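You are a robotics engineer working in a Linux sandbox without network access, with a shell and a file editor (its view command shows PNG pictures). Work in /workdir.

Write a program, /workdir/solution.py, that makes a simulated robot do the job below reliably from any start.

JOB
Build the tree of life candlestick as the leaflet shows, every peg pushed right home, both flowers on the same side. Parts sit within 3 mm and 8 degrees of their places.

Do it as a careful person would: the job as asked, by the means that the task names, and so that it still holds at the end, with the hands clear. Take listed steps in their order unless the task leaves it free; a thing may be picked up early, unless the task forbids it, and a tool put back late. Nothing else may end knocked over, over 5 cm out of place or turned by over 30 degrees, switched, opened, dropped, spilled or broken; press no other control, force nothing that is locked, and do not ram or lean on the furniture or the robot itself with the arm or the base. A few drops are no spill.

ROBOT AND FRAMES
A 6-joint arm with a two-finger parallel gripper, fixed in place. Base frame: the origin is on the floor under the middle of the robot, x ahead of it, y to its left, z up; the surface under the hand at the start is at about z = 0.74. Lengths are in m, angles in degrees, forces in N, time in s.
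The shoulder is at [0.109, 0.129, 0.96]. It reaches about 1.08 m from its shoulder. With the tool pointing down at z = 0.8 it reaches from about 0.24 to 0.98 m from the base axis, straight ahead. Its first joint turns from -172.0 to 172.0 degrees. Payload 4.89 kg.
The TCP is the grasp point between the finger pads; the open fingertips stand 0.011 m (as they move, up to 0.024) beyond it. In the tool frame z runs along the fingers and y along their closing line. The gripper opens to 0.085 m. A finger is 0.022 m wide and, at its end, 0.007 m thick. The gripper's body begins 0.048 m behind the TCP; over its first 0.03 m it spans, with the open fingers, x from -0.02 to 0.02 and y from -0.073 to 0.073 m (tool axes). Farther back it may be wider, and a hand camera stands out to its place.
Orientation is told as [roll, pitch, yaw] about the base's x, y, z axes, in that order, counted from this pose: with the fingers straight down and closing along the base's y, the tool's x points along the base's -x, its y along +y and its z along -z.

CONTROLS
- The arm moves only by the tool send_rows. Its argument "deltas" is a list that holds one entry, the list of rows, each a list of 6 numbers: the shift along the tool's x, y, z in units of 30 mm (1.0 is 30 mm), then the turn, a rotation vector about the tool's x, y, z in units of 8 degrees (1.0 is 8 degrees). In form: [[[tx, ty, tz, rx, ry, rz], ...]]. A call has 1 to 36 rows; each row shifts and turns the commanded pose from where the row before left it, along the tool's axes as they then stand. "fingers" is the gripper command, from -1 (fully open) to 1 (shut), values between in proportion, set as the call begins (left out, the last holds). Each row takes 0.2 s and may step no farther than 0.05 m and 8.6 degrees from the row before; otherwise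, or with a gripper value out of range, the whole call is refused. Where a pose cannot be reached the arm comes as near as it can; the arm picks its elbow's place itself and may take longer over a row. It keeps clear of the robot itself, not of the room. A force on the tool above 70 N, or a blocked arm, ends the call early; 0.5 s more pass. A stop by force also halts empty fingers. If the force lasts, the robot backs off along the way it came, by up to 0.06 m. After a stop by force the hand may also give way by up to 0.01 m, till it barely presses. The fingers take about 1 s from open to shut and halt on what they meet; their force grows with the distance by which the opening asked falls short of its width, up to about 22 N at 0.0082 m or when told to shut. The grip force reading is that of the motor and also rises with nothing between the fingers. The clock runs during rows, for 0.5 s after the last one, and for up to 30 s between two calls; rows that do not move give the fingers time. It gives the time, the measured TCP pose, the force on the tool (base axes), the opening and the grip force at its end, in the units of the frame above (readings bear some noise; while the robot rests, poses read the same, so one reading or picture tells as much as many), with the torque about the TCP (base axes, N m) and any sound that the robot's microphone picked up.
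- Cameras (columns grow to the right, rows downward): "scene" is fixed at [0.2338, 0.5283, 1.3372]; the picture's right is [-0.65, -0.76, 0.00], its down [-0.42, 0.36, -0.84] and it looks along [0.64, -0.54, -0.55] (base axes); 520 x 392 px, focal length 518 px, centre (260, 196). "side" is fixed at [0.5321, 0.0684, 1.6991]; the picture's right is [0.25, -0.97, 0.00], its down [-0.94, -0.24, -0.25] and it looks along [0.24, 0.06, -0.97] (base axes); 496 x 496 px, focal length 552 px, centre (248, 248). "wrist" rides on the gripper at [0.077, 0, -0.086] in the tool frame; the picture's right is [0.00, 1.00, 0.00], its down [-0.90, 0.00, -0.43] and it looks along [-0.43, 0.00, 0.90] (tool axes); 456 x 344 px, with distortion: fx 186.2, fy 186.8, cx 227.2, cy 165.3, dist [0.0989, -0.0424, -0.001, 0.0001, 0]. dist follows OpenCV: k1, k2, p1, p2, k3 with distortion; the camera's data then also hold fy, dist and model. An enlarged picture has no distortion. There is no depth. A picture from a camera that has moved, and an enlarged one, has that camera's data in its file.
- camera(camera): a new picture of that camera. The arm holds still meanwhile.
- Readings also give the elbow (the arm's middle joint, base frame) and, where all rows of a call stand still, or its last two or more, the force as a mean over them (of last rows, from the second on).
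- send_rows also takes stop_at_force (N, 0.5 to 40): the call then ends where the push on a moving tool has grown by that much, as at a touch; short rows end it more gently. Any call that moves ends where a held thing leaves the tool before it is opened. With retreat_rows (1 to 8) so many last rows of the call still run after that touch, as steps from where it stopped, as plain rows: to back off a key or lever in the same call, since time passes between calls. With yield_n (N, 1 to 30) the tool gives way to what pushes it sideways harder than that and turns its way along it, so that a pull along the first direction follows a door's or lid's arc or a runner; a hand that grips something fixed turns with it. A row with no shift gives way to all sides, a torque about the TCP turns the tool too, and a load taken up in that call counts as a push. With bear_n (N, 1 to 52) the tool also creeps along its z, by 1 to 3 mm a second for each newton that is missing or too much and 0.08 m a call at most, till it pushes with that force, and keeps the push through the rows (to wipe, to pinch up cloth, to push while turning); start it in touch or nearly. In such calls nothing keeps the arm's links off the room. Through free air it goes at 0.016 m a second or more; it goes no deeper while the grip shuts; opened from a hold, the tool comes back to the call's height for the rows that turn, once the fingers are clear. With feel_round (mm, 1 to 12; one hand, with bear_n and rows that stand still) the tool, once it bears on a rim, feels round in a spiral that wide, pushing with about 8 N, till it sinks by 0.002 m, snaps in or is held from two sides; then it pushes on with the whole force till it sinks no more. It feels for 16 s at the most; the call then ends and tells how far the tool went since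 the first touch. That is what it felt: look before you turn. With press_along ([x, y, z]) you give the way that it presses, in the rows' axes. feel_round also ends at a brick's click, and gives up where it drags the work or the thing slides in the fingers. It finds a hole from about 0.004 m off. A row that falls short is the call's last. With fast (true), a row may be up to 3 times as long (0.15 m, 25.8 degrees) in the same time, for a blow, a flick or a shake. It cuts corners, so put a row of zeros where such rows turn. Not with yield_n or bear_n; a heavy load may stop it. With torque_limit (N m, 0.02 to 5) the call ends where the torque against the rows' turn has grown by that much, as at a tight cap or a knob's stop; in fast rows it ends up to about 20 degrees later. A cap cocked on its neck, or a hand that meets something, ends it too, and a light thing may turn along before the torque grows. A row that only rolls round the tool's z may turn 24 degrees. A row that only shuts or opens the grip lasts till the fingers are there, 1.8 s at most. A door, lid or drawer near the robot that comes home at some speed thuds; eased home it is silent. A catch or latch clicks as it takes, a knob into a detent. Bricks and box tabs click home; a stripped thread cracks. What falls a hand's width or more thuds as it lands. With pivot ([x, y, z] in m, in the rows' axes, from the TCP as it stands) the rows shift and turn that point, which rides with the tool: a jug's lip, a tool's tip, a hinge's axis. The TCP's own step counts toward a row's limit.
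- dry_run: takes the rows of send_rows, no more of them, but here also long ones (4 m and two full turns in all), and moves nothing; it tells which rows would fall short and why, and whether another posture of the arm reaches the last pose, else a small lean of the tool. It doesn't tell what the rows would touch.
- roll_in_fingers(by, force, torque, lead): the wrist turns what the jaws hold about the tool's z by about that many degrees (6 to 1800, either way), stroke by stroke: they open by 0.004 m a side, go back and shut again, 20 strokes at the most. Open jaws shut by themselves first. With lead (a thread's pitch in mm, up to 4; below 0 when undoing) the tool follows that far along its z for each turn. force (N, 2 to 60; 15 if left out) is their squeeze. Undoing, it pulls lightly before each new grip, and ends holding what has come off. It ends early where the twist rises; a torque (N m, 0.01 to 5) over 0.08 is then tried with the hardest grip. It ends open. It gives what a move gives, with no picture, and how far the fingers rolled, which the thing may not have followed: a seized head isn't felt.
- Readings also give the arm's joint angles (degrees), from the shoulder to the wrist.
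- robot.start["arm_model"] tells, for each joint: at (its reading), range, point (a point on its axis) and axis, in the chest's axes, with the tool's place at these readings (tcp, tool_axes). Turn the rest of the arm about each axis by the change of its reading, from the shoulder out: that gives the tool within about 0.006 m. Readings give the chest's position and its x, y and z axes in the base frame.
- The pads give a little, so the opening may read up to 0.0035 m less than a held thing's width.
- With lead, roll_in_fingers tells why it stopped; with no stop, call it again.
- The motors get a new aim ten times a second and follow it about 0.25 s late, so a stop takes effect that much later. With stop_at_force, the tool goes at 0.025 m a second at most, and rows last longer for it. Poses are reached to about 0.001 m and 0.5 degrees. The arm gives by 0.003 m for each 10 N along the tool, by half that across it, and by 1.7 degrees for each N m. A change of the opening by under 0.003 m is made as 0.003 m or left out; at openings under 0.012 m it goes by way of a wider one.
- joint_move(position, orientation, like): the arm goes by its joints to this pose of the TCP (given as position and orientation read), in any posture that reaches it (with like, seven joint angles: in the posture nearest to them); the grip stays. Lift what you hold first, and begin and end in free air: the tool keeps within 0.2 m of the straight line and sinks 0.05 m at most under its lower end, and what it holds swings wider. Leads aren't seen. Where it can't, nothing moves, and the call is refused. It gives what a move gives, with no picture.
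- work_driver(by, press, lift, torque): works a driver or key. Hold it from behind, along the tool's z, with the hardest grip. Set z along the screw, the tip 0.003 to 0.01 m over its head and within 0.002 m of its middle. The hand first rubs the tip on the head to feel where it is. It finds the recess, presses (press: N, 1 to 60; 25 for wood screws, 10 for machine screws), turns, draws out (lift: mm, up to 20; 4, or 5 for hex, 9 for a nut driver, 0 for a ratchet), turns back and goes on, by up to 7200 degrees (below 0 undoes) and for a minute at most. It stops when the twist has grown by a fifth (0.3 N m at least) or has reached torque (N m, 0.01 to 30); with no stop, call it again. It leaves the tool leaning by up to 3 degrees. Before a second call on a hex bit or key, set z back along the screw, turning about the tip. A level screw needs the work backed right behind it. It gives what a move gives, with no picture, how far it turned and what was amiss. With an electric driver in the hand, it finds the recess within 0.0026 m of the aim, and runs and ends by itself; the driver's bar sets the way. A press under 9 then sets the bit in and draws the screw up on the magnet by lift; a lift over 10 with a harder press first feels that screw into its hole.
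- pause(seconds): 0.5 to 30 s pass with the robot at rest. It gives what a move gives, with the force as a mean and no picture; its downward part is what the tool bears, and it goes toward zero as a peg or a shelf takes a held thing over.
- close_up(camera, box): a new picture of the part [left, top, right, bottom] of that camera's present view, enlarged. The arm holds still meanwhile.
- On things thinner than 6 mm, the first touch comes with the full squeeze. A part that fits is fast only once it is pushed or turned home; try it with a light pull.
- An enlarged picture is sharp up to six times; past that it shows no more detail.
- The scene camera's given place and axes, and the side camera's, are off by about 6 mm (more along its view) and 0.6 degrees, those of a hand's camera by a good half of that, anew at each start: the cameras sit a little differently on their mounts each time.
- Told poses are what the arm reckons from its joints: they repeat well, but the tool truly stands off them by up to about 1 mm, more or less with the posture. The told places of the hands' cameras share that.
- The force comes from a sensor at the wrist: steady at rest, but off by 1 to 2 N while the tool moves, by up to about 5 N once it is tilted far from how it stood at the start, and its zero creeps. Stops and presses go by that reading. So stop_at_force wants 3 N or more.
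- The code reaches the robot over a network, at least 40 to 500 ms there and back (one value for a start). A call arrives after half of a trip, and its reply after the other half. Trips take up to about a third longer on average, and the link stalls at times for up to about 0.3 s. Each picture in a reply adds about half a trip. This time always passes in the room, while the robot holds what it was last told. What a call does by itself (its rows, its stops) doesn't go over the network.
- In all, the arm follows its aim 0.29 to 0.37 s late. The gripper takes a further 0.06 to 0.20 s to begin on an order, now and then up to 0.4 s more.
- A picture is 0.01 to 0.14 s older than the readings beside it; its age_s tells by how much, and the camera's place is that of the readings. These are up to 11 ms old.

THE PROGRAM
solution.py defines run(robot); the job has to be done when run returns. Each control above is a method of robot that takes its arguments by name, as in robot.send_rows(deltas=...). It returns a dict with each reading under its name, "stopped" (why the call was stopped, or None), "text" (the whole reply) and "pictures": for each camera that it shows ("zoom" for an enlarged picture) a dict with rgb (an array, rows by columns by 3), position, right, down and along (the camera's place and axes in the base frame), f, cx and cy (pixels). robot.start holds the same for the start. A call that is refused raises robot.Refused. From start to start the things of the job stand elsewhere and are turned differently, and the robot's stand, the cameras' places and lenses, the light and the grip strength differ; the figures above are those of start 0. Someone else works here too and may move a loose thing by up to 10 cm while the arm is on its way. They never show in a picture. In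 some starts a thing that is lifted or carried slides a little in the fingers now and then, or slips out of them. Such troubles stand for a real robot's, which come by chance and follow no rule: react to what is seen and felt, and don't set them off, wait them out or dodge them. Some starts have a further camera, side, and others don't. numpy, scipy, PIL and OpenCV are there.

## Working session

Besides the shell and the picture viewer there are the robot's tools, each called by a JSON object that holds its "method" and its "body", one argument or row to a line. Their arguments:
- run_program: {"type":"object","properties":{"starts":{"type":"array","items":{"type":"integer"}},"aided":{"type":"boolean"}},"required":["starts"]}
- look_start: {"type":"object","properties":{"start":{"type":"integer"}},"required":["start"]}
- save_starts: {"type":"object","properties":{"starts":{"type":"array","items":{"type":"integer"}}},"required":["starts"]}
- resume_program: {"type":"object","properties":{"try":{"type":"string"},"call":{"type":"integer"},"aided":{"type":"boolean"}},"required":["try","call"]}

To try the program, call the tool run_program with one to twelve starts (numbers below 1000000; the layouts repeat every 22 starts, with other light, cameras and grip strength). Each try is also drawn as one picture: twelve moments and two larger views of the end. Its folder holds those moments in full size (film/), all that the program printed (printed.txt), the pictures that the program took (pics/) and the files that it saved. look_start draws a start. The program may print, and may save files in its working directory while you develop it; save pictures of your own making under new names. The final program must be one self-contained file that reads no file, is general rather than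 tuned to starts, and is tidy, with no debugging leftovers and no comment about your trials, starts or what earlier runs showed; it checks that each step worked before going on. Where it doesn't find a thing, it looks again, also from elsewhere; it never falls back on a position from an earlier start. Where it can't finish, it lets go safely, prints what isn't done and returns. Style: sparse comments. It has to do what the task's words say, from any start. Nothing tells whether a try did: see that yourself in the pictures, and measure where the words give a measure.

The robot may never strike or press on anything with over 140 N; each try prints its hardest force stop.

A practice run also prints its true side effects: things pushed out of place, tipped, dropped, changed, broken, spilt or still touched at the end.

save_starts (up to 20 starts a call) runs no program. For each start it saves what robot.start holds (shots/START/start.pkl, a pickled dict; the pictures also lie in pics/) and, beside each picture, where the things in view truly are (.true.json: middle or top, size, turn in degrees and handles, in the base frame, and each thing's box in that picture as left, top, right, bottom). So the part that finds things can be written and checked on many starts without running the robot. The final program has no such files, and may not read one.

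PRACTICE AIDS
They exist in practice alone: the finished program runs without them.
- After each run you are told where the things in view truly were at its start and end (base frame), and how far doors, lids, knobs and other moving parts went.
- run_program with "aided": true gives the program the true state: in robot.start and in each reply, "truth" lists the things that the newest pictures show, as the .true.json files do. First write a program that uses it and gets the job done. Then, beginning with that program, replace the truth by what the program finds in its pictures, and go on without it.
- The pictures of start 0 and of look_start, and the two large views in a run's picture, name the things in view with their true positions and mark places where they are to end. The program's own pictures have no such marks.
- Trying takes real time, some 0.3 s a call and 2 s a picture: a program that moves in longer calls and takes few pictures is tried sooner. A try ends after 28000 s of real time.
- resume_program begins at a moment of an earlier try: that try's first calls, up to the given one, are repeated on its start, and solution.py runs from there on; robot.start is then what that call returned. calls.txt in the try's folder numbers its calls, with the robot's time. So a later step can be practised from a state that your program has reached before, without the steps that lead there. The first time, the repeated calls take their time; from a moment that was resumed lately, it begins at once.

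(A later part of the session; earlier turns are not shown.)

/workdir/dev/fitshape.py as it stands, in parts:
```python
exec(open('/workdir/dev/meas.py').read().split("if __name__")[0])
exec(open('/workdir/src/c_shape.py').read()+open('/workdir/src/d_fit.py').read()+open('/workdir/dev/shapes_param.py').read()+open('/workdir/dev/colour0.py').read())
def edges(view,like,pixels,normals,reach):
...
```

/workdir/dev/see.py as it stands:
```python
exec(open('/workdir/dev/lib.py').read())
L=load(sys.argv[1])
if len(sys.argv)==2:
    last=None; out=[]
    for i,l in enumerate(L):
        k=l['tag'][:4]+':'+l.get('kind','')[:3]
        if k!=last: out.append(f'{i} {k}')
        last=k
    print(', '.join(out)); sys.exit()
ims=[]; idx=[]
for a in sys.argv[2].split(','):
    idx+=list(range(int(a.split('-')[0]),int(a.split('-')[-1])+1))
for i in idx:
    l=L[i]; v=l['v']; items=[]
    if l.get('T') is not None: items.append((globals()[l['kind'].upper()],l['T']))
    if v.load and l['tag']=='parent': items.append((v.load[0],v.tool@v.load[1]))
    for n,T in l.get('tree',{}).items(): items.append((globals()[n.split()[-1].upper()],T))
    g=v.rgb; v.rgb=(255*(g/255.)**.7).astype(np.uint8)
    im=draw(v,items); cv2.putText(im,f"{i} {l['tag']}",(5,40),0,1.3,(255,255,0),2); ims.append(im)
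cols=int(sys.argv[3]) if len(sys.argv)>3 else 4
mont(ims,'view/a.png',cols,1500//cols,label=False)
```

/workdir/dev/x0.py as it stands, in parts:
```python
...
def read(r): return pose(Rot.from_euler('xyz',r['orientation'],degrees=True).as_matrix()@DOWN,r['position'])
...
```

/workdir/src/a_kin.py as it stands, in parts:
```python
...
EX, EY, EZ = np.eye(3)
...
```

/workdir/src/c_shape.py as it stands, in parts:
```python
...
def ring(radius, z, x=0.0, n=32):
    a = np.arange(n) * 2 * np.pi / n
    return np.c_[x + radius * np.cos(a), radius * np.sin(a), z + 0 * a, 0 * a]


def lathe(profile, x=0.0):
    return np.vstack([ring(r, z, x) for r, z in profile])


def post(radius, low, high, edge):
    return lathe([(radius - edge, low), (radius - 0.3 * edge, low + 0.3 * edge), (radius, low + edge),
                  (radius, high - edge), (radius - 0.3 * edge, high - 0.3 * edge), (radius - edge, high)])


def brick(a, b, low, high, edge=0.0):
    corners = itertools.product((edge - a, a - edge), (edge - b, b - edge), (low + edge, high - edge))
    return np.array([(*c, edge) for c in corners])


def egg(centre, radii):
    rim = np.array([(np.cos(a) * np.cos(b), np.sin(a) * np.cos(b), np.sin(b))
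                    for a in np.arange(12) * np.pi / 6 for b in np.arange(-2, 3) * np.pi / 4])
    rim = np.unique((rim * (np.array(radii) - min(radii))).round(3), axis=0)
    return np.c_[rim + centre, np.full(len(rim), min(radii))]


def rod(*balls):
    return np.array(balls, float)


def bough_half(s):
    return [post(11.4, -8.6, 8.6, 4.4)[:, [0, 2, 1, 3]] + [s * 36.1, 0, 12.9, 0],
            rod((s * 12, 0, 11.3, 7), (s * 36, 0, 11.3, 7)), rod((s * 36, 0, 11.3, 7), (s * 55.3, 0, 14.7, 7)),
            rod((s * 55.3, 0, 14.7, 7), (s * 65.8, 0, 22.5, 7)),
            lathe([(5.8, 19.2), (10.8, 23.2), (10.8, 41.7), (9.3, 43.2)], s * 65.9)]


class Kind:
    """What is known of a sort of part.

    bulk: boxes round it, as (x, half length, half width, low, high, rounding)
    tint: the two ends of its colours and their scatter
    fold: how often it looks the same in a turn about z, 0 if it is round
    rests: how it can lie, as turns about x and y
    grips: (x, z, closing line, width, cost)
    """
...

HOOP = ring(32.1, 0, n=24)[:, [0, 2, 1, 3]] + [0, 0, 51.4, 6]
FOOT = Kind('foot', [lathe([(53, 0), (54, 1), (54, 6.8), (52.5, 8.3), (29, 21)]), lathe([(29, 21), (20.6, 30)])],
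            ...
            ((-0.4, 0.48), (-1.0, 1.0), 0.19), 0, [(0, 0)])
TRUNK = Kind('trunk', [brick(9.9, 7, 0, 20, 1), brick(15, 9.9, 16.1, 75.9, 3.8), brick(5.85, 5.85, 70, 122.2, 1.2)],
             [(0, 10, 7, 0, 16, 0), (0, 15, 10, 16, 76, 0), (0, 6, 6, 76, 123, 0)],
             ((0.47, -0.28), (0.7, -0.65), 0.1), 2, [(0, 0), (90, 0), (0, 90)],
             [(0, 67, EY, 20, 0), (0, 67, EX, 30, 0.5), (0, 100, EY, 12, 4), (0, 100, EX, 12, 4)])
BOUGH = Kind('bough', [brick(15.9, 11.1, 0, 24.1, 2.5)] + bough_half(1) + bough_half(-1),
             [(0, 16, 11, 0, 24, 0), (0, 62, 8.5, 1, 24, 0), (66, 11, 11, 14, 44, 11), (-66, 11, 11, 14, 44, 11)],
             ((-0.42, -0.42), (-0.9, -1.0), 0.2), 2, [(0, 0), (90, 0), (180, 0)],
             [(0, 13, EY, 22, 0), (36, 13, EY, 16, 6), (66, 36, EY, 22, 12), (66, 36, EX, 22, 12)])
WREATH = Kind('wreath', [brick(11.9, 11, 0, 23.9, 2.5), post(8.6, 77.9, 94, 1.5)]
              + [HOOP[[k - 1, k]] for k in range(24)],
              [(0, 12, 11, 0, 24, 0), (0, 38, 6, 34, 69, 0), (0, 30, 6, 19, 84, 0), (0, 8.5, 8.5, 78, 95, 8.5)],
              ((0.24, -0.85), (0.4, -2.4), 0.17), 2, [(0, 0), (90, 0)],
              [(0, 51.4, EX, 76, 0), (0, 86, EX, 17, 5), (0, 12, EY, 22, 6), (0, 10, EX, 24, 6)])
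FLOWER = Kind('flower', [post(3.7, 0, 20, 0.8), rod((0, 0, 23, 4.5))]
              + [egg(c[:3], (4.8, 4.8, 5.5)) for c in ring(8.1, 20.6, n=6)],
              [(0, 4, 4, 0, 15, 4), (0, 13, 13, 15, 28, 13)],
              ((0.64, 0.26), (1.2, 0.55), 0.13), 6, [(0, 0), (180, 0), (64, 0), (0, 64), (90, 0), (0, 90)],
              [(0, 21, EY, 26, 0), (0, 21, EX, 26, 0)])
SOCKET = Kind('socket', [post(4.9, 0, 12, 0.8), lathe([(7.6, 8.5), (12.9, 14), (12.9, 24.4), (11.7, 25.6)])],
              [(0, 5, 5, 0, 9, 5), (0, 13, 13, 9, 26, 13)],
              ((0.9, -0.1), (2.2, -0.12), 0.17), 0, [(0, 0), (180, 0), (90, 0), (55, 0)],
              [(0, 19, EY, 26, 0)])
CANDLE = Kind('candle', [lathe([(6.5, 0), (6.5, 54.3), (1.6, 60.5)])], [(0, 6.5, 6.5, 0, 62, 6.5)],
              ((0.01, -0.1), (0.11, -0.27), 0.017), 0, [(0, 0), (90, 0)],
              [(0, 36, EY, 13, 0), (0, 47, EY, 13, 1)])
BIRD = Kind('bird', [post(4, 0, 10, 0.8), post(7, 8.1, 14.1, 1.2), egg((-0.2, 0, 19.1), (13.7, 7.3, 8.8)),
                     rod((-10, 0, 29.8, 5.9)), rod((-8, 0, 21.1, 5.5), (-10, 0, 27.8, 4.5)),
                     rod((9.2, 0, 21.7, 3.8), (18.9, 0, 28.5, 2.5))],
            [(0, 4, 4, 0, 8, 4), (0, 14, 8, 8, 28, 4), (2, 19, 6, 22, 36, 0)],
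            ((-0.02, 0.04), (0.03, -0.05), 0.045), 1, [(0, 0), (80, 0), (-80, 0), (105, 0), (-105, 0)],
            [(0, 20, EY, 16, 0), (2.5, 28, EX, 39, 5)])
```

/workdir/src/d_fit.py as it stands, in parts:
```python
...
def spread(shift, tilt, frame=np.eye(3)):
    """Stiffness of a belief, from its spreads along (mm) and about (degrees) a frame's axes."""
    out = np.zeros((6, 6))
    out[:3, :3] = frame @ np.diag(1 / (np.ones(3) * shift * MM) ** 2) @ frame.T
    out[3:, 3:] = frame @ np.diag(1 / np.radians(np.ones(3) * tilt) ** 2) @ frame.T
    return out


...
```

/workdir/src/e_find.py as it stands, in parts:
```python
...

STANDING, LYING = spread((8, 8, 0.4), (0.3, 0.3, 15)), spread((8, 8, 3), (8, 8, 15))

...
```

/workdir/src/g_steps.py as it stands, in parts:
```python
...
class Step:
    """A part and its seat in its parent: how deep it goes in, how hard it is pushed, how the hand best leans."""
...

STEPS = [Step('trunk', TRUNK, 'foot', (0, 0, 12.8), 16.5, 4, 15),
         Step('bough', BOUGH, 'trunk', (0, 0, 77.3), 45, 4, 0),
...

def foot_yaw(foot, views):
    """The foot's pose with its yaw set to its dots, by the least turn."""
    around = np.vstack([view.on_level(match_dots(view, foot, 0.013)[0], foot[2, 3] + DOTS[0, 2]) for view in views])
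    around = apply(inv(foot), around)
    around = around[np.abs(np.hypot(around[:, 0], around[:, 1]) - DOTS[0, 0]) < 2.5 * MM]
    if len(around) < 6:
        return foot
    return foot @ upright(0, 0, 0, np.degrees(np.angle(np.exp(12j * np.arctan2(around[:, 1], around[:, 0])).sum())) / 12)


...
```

```bash
cd /workdir && python3 - <<'EOF'
s=open('src/c_shape.py').read()
a=s.index("def bough_half"); b=s.index("class Kind")
s=s[:a]+'''def bough_half(s):
    return [post(11.9, -8.6, 8.6, 5.6)[:, [0, 2, 1, 3]] + [s * 36, 0, 13.9, 0],
            rod((s * 12, 0, 11.9, 6.9), (s * 36, 0, 12.3, 6.9)), rod((s * 36, 0, 12.3, 6.9), (s * 54.6, 0, 15.6, 7)),
            rod((s * 54.6, 0, 15.6, 7), (s * 66.7, 0, 22.9, 6.7)),
            lathe([(6.1, 19.3), (10.8, 25.8), (10.95, 42.3), (10.6, 43.15), (9.8, 43.5)], s * 65.85)]


'''+s[b:]
s=s.replace("HOOP = ring(32.1, 0, n=24)[:, [0, 2, 1, 3]] + [0, 0, 51.4, 6]","HOOP = ring(32.1, 0, n=24)[:, [0, 2, 1, 3]] + [0, 0, 52.65, 6.05]")
s=s.replace("[brick(9.9, 7, 0, 20, 1), brick(15, 9.9, 16.1, 75.9, 3.8), brick(5.85, 5.85, 70, 122.2, 1.2)]","[brick(10, 6.8, 0, 20, 1.4), brick(14.9, 9.95, 16.8, 76.5, 4), brick(5.85, 5.85, 70, 122.7, 1.6)]")
s=s.replace("[brick(15.9, 11.1, 0, 24.1, 2.5)]","[brick(15.8, 10.9, 0, 25.6, 3)]")
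s=s.replace("[(0, 16, 11, 0, 24, 0), (0, 62, 8.5, 1, 24, 0),","[(0, 16, 11, 0, 25, 0), (0, 62, 8.5, 2, 25, 0),")
s=s.replace("[(0, 13, EY, 22, 0), (36, 13, EY, 16, 6),","[(0, 14, EY, 22, 0), (36, 14, EY, 16, 6),")
s=s.replace("[brick(11.9, 11, 0, 23.9, 2.5), post(8.6, 77.9, 94, 1.5)]","[brick(11.9, 10.9, 0, 25, 2.5), post(8.7, 79.2, 94.15, 1.45)]")
s=s.replace("[(0, 12, 11, 0, 24, 0), (0, 38, 6, 34, 69, 0), (0, 30, 6, 19, 84, 0), (0, 8.5, 8.5, 78, 95, 8.5)]","[(0, 12, 11, 0, 25, 0), (0, 38, 6, 35, 70, 0), (0, 30, 6, 20, 85, 0), (0, 8.5, 8.5, 79, 95, 8.5)]")
s=s.replace("[(0, 51.4, EX, 76, 0), (0, 86, EX, 17, 5), (0, 12, EY, 22, 6), (0, 10, EX, 24, 6)]","[(0, 52.65, EX, 76, 0), (0, 87, EX, 17, 5), (0, 12, EY, 22, 6), (0, 10, EX, 24, 6)]")
s=s.replace("[post(3.7, 0, 20, 0.8), rod((0, 0, 23, 4.5))]","[post(3.75, 0, 20, 1.3), rod((0, 0, 23.3, 4.3))]")
s=s.replace("[egg(c[:3], (4.8, 4.8, 5.5)) for c in ring(8.1, 20.6, n=6)]","[egg(c[:3], (4.9, 4.9, 5.4)) for c in ring(8.1, 21.85, n=6)]")
s=s.replace("[(0, 4, 4, 0, 15, 4), (0, 13, 13, 15, 28, 13)]","[(0, 4, 4, 0, 16, 4), (0, 13, 13, 16, 28, 13)]")
s=s.replace("[(0, 21, EY, 26, 0), (0, 21, EX, 26, 0)]","[(0, 22, EY, 26, 0), (0, 22, EX, 26, 0), (0, 6, EY, 7.5, 6)]")
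s=s.replace("SOCKET = Kind('socket', [post(4.9, 0, 12, 0.8), lathe([(7.6, 8.5), (12.9, 14), (12.9, 24.4), (11.7, 25.6)])],","SOCKET = Kind('socket', [post(5.05, 0, 12, 0.9),\n                         lathe([(8.7, 9.2), (12.4, 13.6), (12.8, 14.5), (12.8, 24.4), (12.1, 26), (10.4, 26.8)])],")
s=s.replace("[(0, 5, 5, 0, 9, 5), (0, 13, 13, 9, 26, 13)]","[(0, 5, 5, 0, 10, 5), (0, 13, 13, 10, 27, 13)]")
s=s.replace("[(0, 19, EY, 26, 0)])","[(0, 19.5, EY, 26, 0), (0, 4, EY, 10, 6)])")
open('src/c_shape.py','w').write(s)
s=open('src/g_steps.py').read()
a=s.index("STEPS = ["); b=s.index("def foot_yaw")
s=s[:a]+'''STEPS = [Step('trunk', TRUNK, 'foot', (0, 0, 12.2), 17, 4, 15),
         Step('bough', BOUGH, 'trunk', (0, 0, 76.8), 46, 4, 0),
         Step('left flower', FLOWER, 'bough', (-36, 7, 13.9), 15.6, 0, 40),
         Step('right flower', FLOWER, 'bough', (36, 7, 13.9), 15.6, 0, 40),
         Step('wreath', WREATH, 'trunk', (0, 0, 102.8), 20, 4, 10),
         Step('left socket', SOCKET, 'bough', (-65.85, 0, 33.5), 10, 1.2, 25),
         Step('right socket', SOCKET, 'bough', (65.85, 0, 33.5), 10, 1.2, 25),
         Step('left candle', CANDLE, 'left socket', (0, 0, 15.5), 11.3, 1.2, 20),
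         Step('right candle', CANDLE, 'right socket', (0, 0, 15.5), 11.3, 1.2, 20),
         Step('bird', BIRD, 'wreath', (0, 0, 86), 8, 3, 20)]


'''+s[b:]
open('src/g_steps.py','w').write(s)
s=open('src/e_find.py').read()
s=s.replace("spread((8, 8, 0.4), (0.3, 0.3, 15))","spread((8, 8, 0.8), (0.3, 0.3, 15))")
open('src/e_find.py','w').write(s)
EOF
python3 dev/see.py 022_start3; grep -n "Looking\|^==\|check" runs/022_start3/out.txt | cut -c1-150
```

```text
0 pan:, 4 dots:, 10 loca:tru, 12 appr:tru, 15 grip:tru, 16 trac:tru, 17 pare:foo, 20 trac:tru, 25 tree:, 27 loca:bou, 29 appr:bou, 32 grip:bou, 33 trac:bou, 34 pare:tru, 37 trac:bou, 40 tree:, 42 loca:flo, 44 appr:flo, 47 grip:flo, 48 trac:flo, 49 pare:bou, 52 trac:flo, 56 pare:bou, 61 tree:, 63 loca:flo, 65 appr:flo, 68 grip:flo, 69 trac:flo, 70 pare:bou, 73 trac:flo, 76 pare:bou, 80 tree:, 82 loca:wre, 84 appr:wre, 87 grip:wre, 88 trac:wre, 89 pare:tru, 92 trac:wre, 95 pare:tru, 98 trac:wre, 100 pare:tru, 103 trac:wre, 106 pare:tru, 109 trac:wre, 112 pare:tru, 115 trac:wre, 118 tree:, 120 loca:soc, 122 appr:soc, 125 grip:soc, 126 trac:soc, 127 pare:bou, 130 trac:soc, 135 tree:, 137 loca:soc, 139 appr:soc, 141 pan:, 145 tree:, 149 loca:soc, 151 appr:soc, 154 grip:soc, 155 trac:soc, 158 loca:soc, 160 appr:soc, 163 grip:soc, 164 trac:soc, 167 loca:soc, 169 appr:soc, 172 grip:soc, 173 trac:soc, 176 loca:soc, 178 appr:soc, 181 grip:soc, 182 trac:soc, 185 pan:, 189 tree:, 191 loca:soc, 193 appr:soc, 196 grip:soc, 197 trac:soc, 200 loca:soc, 202 appr:soc, 205 grip:soc, 206 trac:soc, 209 loca:soc, 211 appr:soc, 214 grip:soc, 215 trac:soc, 218 loca:soc, 220 appr:soc, 223 grip:soc, 224 trac:soc, 227 pan:, 231 tree:, 233 loca:soc, 235 appr:soc, 238 grip:soc, 239 trac:soc, 242 loca:soc, 244 appr:soc, 247 grip:soc, 248 trac:soc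, 251 loca:soc, 253 appr:soc, 256 grip:soc, 257 trac:soc, 260 loca:soc, 262 appr:soc, 265 grip:soc, 266 trac:soc, 269 pan:, 273 tree:, 275 loca:soc, 277 appr:soc, 280 grip:soc, 281 trac:soc, 284 loca:soc, 286 appr:soc, 289 grip:soc, 290 trac:soc, 293 loca:soc, 295 appr:soc, 298 grip:soc, 299 trac:soc, 302 loca:soc, 304 appr:soc, 307 grip:soc, 308 trac:soc, 311 pan:, 315 tree:, 317 loca:soc, 319 appr:soc, 322 grip:soc, 323 trac:soc, 326 loca:soc, 328 appr:soc, 331 grip:soc, 332 trac:soc, 335 loca:soc, 337 appr:soc, 340 grip:soc, 341 trac:soc, 344 loca:soc, 346 appr:soc, 349 grip:soc, 350 trac:soc, 353 pan:, 357 tree:, 359 loca:soc, 361 appr:soc, 364 grip:soc, 365 trac:soc, 368 loca:soc, 370 appr:soc, 373 grip:soc, 374 trac:soc, 377 loca:soc, 379 appr:soc, 382 grip:soc, 383 trac:soc, 385 loca:soc, 387 appr:soc, 390 grip:soc, 391 trac:soc, 394 pan:, 398 tree:, 400 loca:soc, 402 appr:soc, 405 grip:soc, 406 trac:soc, 409 loca:soc, 411 appr:soc, 414 grip:soc, 415 trac:soc, 418 loca:soc, 420 appr:soc, 423 grip:soc, 424 trac:soc, 427 loca:soc, 429 appr:soc, 432 grip:soc, 433 trac:soc, 436 pan:, 440 tree:, 442 loca:soc, 444 appr:soc, 447 grip:soc, 448 trac:soc, 451 loca:soc, 453 appr:soc, 456 grip:soc, 457 trac:soc, 460 loca:soc, 462 appr:soc, 465 grip:soc, 466 trac:soc, 469 loca:soc, 471 appr:soc, 474 grip:soc, 475 trac:soc, 478 pan:, 482 tree:, 484 loca:soc, 486 appr:soc, 489 grip:soc, 490 trac:soc, 493 loca:soc, 495 appr:soc, 498 grip:soc, 499 trac:soc, 502 loca:soc, 504 appr:soc, 507 grip:soc, 508 trac:soc, 511 loca:soc, 513 appr:soc, 516 grip:soc, 517 trac:soc, 520 pan:, 524 tree:, 528 pan:, 532 tree:, 536 pan:
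3:== trunk 41.4
36:  check [706.   97.4 739.4] z[ 0. -0.] yaw -74.4 
38:== bough 139.8
72:  check [705.6  98.  739.8] z[0. 0.] yaw -74.4 
75:== left flower 229.9
102:  check [705.7  97.8 739.9] z[-0.  0.] yaw -74.4 
106:== right flower 333.9
130:  check [705.9  97.9 739.4] z[-0.  0.] yaw -74.4 
135:== wreath 453.6
233:  check [705.6  97.9 740.1] z[-0.  0.] yaw -74.4 
239:== left socket 617.9
272:  check [705.9  97.9 739.8] z[-0.  0.] yaw -74.4 
279:== right socket 706.6
284:Looking again: the socket has moved.
286:  check [705.8  97.8 739.9] z[-0.  0.] yaw -74.3 
288:  check [705.9  97.8 739.9] z[-0.  0.] yaw -74.3 
295:== right socket 793.6
377:Looking again: the socket does not come to lie well.
379:  check [706.   97.7 740.2] z[-0.  0.] yaw -74.4 
386:== right socket 1079.0
469:Looking again: the socket does not come to lie well.
471:  check [706.2  97.9 739.5] z[-0. -0.] yaw -74.3 
478:== right socket 1369.9
560:Looking again: the socket does not come to lie well.
562:  check [706.1  98.  739.4] z[-0. -0.] yaw -74.4 
569:== right socket 1668.5
653:Looking again: the socket does not come to lie well.
655:  check [705.9  97.9 739.8] z[-0. -0.] yaw -74.4 
662:== right socket 1953.8
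747:Looking again: the socket does not come to lie well.
749:  check [705.8  97.6 740. ] z[-0. -0.] yaw -74.5 
756:== right socket 2231.4
836:Looking again: the socket does not come to lie well.
838:  check [705.8  97.8 740.1] z[-0. -0.] yaw -74.4 
845:== right socket 2492.9
930:Looking again: the socket does not come to lie well.
932:  check [705.9  97.8 739.8] z[-0. -0.] yaw -74.3 
939:== right socket 2804.2
1023:Looking again: the socket does not come to lie well.
1025:  check [705.8  97.9 739.6] z[-0. -0.] yaw -74.2 
1032:== right socket 3084.8
1118:Looking again: the socket does not come to lie well.
1120:  check [705.8  97.8 740.2] z[-0. -0.] yaw -74.6 
1127:  check [705.9  97.9 739.9] z[-0. -0.] yaw -74.6 
1134:Looking again: not home: left socket.
1136:  check [706.2  98.4 739.5] z[-0. -0.] yaw -74.8 
1140:Looking again: the foot is not where it was.
1141:Looking again: the foot is not found.
1142:Looking again: the foot is not found.
```

```bash
cd /workdir && sed -n '135,300p' runs/022_start3/out.txt | grep -v "^     [-0-9]" | cut -c1-220; sed -n '1118,1145p' runs/022_start3/out.txt | cut -c1-300; python3 dev/see.py 022_start3 524-535 4
```

```text
== wreath 453.6
  locate [652.8 213.2 762.1] z[0.1 0.1] yaw 42.3 met 0.98 moved [-0.0526 -0.0085  0.4594]
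  grasp [ 0.   0.8 55.9] z[ 0.  -9.9] yaw 90.0 lean 10 open 85 tool [652.3 213.9 818. ] z[ 6.6 -7.4] yaw 132.3
   near met 0.93 0.93 [ 0.4282  0.3302 -0.0504] tool off [  0.0784   0.2906 -68.6653]
   near met 0.91 0.90 [ 0.4121  0.2916 -0.2944] tool off [  0.4015   0.29   -30.1494]
   near met 0.92 0.91 [ 0.4079  0.366  -0.2853] tool off [-0.5593  0.2425  0.0735]
   grip t=479.9 [653.1 214.3 818.1] aim-at [-1.6 -0.7  1.1] F [0.3 0.4 0.4] M [-0.07, 0.03, -0.02] w 0.0756 42.6  
   held [ 0.5 -0.1  0.1] z[-0.  0.] yaw 0.0  loose [ 0.4 -0.1  0.1] z[0.  0.1] yaw 0.0
   track met 0.91 across -0.28 along 0.41 [ 0.  -3.1  0.1] tip [ 8.93  0.17 55.52]
   parent met 1.00 [0.2 0.2 0.2] z[-0.1 -0.3] yaw 1.3
   track met 0.92 across -0.29 along 0.15 [-0.  -3.1 -0.1] tip [ 8.96  0.32 55.59]
   track met 0.92 across -0.28 along 0.17 [-0.  -3.2 -0. ] tip [ 8.94  0.34 55.57]
   track met 0.92 across -0.30 along 0.20 [-0.  -3.1 -0.1] tip [ 8.93  0.25 55.57]
   miss [-0.2 -0.1 -0.1] z[0.3 0. ] yaw -0.4
   JAM 0.0 0.0
   parent met 1.00 [-0.1  0.   0. ] z[ 0.1 -0. ] yaw -0.4
   track met 0.92 across -0.27 along 0.22 [-0.  -2.9 -0.1] tip [ 8.89  0.24 55.59]
   miss [-0.  -0.5  0.4] z[-0.1  0.1] yaw 0.1
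   track met 0.92 across -0.29 along 0.18 [-0.1 -3.  -0.1] tip [ 8.9   0.33 55.6 ]
   miss [ 0.1 -0.   0.2] z[-0.1 -0.4] yaw -0.0
   JAM 0.0012 0.0
   parent met 0.97 [-0.2 -0.  -0.1] z[0.1 0. ] yaw -0.6
   track met 0.92 across -0.28 along 0.23 [-0.1 -2.9 -0.1] tip [ 8.89  0.33 55.58]
   miss [-0.7 -0.2 -0. ] z[-0.1  0.1] yaw 0.1
   track met 0.92 across -0.27 along 0.17 [-0.  -3.  -0.1] tip [ 8.89  0.21 55.58]
   miss [-0.3 -0.2 -0.2] z[-0.5  0.2] yaw 0.1
   track met 0.92 across -0.27 along 0.32 [-0.1 -2.9 -0. ] tip [ 8.88  0.22 55.59]
   miss [-0.3 -0.1  0.6] z[-0.5 -0.3] yaw 0.1
   JAM -0.0012 0.0
   parent met 1.00 [0.1 0.1 0. ] z[-0.1 -0. ] yaw -0.3
   track met 0.92 across -0.27 along 0.23 [-0.  -3.  -0.1] tip [ 8.88  0.25 55.58]
   miss [ 0.3  0.3 -0. ] z[-0.   0.1] yaw 0.1
   track met 0.92 across -0.28 along 0.25 [-0.1 -2.9 -0.1] tip [ 8.9   0.29 55.58]
   miss [-0.   0.5 -0.7] z[0.4 0. ] yaw 0.1
   track met 0.91 across -0.27 along 0.21 [-0.  -2.9 -0. ] tip [ 8.89  0.35 55.59]
   miss [-0.1 -0.3  0.3] z[0.4 0.5] yaw 0.1
   JAM 0.0 0.0011
   parent met 1.00 [ 0.1 -0.   0.1] z[-0.1 -0. ] yaw 0.8
   track met 0.92 across -0.26 along 0.18 [-0.  -2.8 -0.1] tip [ 8.86  0.15 55.63]
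   miss [ 0.3 -0.9  0.3] z[-0.   0.1] yaw 0.0
   track met 0.93 across -0.28 along 0.32 [-0.1 -2.7 -0.1] tip [ 8.9   0.19 55.63]
   miss [-0.5  0.2  0.1] z[ 0.4 -1. ] yaw 0.2
   track met 0.92 across -0.29 along 0.28 [-0.1 -2.8 -0. ] tip [ 8.91  0.34 55.61]
   miss [0.2 0.2 0.1] z[-0.3 -1. ] yaw 0.1
  check [705.6  97.9 740.1] z[-0.  0.] yaw -74.4 
     trunk 0.94 [-0.243   0.6165  0.5771] 2.3
     bough 0.86 [ 0.069  -0.5819 -1.0117] 2.2
     left flower 0.99 [ 0.871  -0.3181  0.2506] 4.2
     right flower 0.95 [ 0.1191 -0.525  -0.2863] 4.1
     wreath 0.91 [ 0.5059 -0.1266  0.9227] 1.2
== left socket 617.9
  locate [602.1 -51.6 739.9] z[-0. -0.] yaw 6.9 met 1.01 moved [0.2546 0.3652 0.0605]
  grasp [-6.2  0.  35.9] z[19.6  0. ] yaw 180.0 lean 20 open 44 tool [604.5 -45.9 775.8] z[ -7.7 -18. ] yaw 66.9
   near met 0.98 0.97 [0.1931 0.0399 0.0225] tool off [  1.0618   0.7254 -68.6037]
   near met 0.93 0.91 [0.2508 0.1134 0.1422] tool off [  0.5493  -0.0326 -29.7639]
   near met 0.92 0.83 [ 0.1812 -0.1502 -0.1117] tool off [-0.3579  0.2078 -0.2258]
   grip t=645.3 [604.8 -45.3 775.1] aim-at [-1.5 -0.9  2.6] F [ 0.5  0.2 -0.8] M [-0.04, 0.12, -0.05] w 0.0255 44.0  
   held [-0.2 -0.2 -0.3] z[-0.1  0.1] yaw 0.3  loose [-2.6 -0.2  1. ] z[ 0.2 -0.1] yaw 0.2
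   track met 0.98 across 0.66 along -0.96 [ 0.3 -1.4 -0. ] SLID tip [ 6.3   0.17 34.52]
   parent met 0.95 [-0.4  1.  -0.3] z[ 0.7 -0.6] yaw -0.1
   track met 0.98 across -0.03 along -0.30 [ 0.1 -0.1 -0. ] tip [ 6.33  0.18 34.53]
   track met 0.99 across -0.10 along -0.67 [-0.   0.4  0.1] tip [ 6.27  0.19 34.51]
   track met 0.99 across -0.12 along -0.82 [0.2 0.4 0. ] tip [ 6.28  0.16 34.52]
   miss [-0.6 -0.1  0. ] z[-0.3 -0. ] yaw -0.4
   track met 0.99 across -0.09 along -0.82 [ 0.3  0.3 -0.1] tip [ 6.27  0.16 34.51]
   miss [ 0.5 -0.9  0.1] z[-1.1 -0.2] yaw -0.4
   track met 0.98 across -0.11 along -0.80 [ 0.2  0.4 -0. ] tip [ 6.28  0.14 34.51]
   miss [0.2 0.7 0.1] z[-0.4 -0.2] yaw 0.1
  check [705.9  97.9 739.8] z[-0.  0.] yaw -74.4 
     trunk 0.93 [-0.1147  0.7912  0.1945] 0.9
     bough 0.88 [ 0.2877 -0.1626 -0.3881] 2.0
     left flower 0.96 [ 0.7235 -0.7996  0.0918] 4.3
     right flower 0.95 [ 0.3323 -0.8171 -0.5194] 4.1
     wreath 0.90 [0.5232 1.1308 1.5396] 0.5
     left socket 0.98 [ 0.164  -0.4707 -2.1815] 0.6
== right socket 706.6
  locate [749.9 207.1 739.3] z[0.  0.1] yaw 6.1 met 1.06 moved [ 0.2854  0.2667 -0.1635]
  grasp [-6.2  0.  35.9] z[19.6  0. ] yaw 180.0 lean 20 open 44 tool [754.7 203.2 775.2] z[-15.3  12.2] yaw -38.9
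   near met 1.00 1.00 [-0.0024 -0.0696  0.1475] tool off [  1.3859  -0.6818 -68.8487]
   near met 0.50 0.00 [-0.0013 -0.071   0.1495] tool off [ -0.5814   0.1953 -29.6957]
Looking again: the socket has moved.
survey ['socket [793.9 214.3 765. ] z[ 0. -0.] yaw 2.4', 'candle [910.    4.8 749.1] z[-0.  0.] yaw 13.4', 'candle [873.4  41.5 749.3] z[0.1 0.1] yaw 10.4', 'bird [ 696.5 -109.3  740.1] z[ 0.1 -0. ] yaw 27.7']
  check [705.8  97.8 739.9] z[-0.  0.] yaw -74.3 
     trunk 0.63 [-0.3697 -0.1758  0.6876] 15.0
  check [705.9  97.8 739.9] z[-0.  0.] yaw -74.3 
     trunk 0.89 [-0.4504  0.4049  0.354 ] 1.9
     bough 0.86 [ 0.6364 -0.0636 -0.5858] 2.7
     left flower 0.98 [ 0.507  -0.9401  0.1815] 3.6
     right flower 0.95 [ 0.2653 -0.7018  0.0194] 2.8
     wreath 0.95 [0.6597 0.6385 1.3213] 1.5
     left socket 1.00 [ 0.1054 -0.0021 -2.2904] 1.4
== right socket 793.6
  locate [794.1 214.8 764.9] z[ 0. -0.] yaw 1.2 met 0.92 moved [ 0.2133  0.4878 -0.1604]
  grasp [ 3.4  0.  -1.9] z[9.9 0. ] yaw 0.0 lean 170 open 44 tool [790.8 215.6 766.8] z[-9.6  2.4] yaw 166.2
   near met 0.99 0.98 [-0.2043  0.1487 -0.2097] tool off [ -0.6824   0.3153 -67.0099]
   near met 0.94 0.89 [-0.2359  0.0312  0.1456] tool off [ -0.4747   0.3615 -30.4948]
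   near met 0.91 0.79 [-0.1631  0.0765 -0.0408] tool off [ 0.7352 -0.1332  0.4056]
Looking again: the socket does not come to lie well.
survey ['socket [589.9 399.5 765.1] z[0. 0.] yaw -143.9', 'candle [873.6  41.5 748.5] z[-0. -0.] yaw -15.1', 'candle [910.4   4.9 748.4] z[-0.  -0.1] yaw -19.5', 'bird [ 696.2 -109.9  740.5] z[-0. -0.] yaw 26.9']
  check [705.8  97.8 740.2] z[-0. -0.] yaw -74.6 
     trunk 0.95 [-0.3307  0.5478  0.557 ] 0.0
     bough 0.84 [ 0.3065 -0.6165 -0.4963] 0.0
     left flower 0.98 [ 0.9842 -0.9683 -0.16  ] 5.1
     right flower 0.94 [ 0.3224 -0.7485 -0.5173] 4.4
     wreath 0.90 [0.6433 0.3207 1.1269] 0.0
     left socket 1.00 [ 0.5394  0.118  -2.7897] 1.5
  check [705.9  97.9 739.9] z[-0. -0.] yaw -74.6 
     trunk 0.88 [-0.6063  0.0142  1.0258] 0.0
     bough 0.82 [ 0.7183  0.2099 -0.86  ] 0.0
     left flower 0.99 [ 0.5417 -1.2237 -0.1804] 4.2
     right flower 0.95 [-0.0557 -0.8656  0.1877] 3.4
     wreath 0.95 [0.4386 0.7549 0.885 ] 0.0
     left socket 0.99 [ 0.383   0.2662 -2.6074] 0.4
Looking again: not home: left socket.
survey ['socket [687.7 160.9 863.1] z[3.1 1.2] yaw -70.1', 'socket [590.1 400.  765.1] z[ 0. -0.] yaw -2.5', 'candle [910.2   4.7 749. ] z[-0.1 -0.1] yaw -14.5', 'candle [873.8  41.5 749. ] z[-0.  0.] yaw -19.6', 'bird [ 696.4 -109.5  740.2] z[-0. -0.] yaw 27.8']
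  check [706.2  98.4 739.5] z[-0. -0.] yaw -74.8 
     trunk 0.54 [-0.2916  0.2375  3.2875] 0.0
     bough 0.56 [-1.5131  0.628  -3.3938] 0.0
     wreath 0.69 [ 1.5132 -0.8022 -0.8332] 0.0
Looking again: the foot is not where it was.
Looking again: the foot is not found.
Looking again: the foot is not found.
LEFT ['left socket', 'right socket', 'left candle', 'right candle', 'bird']
```

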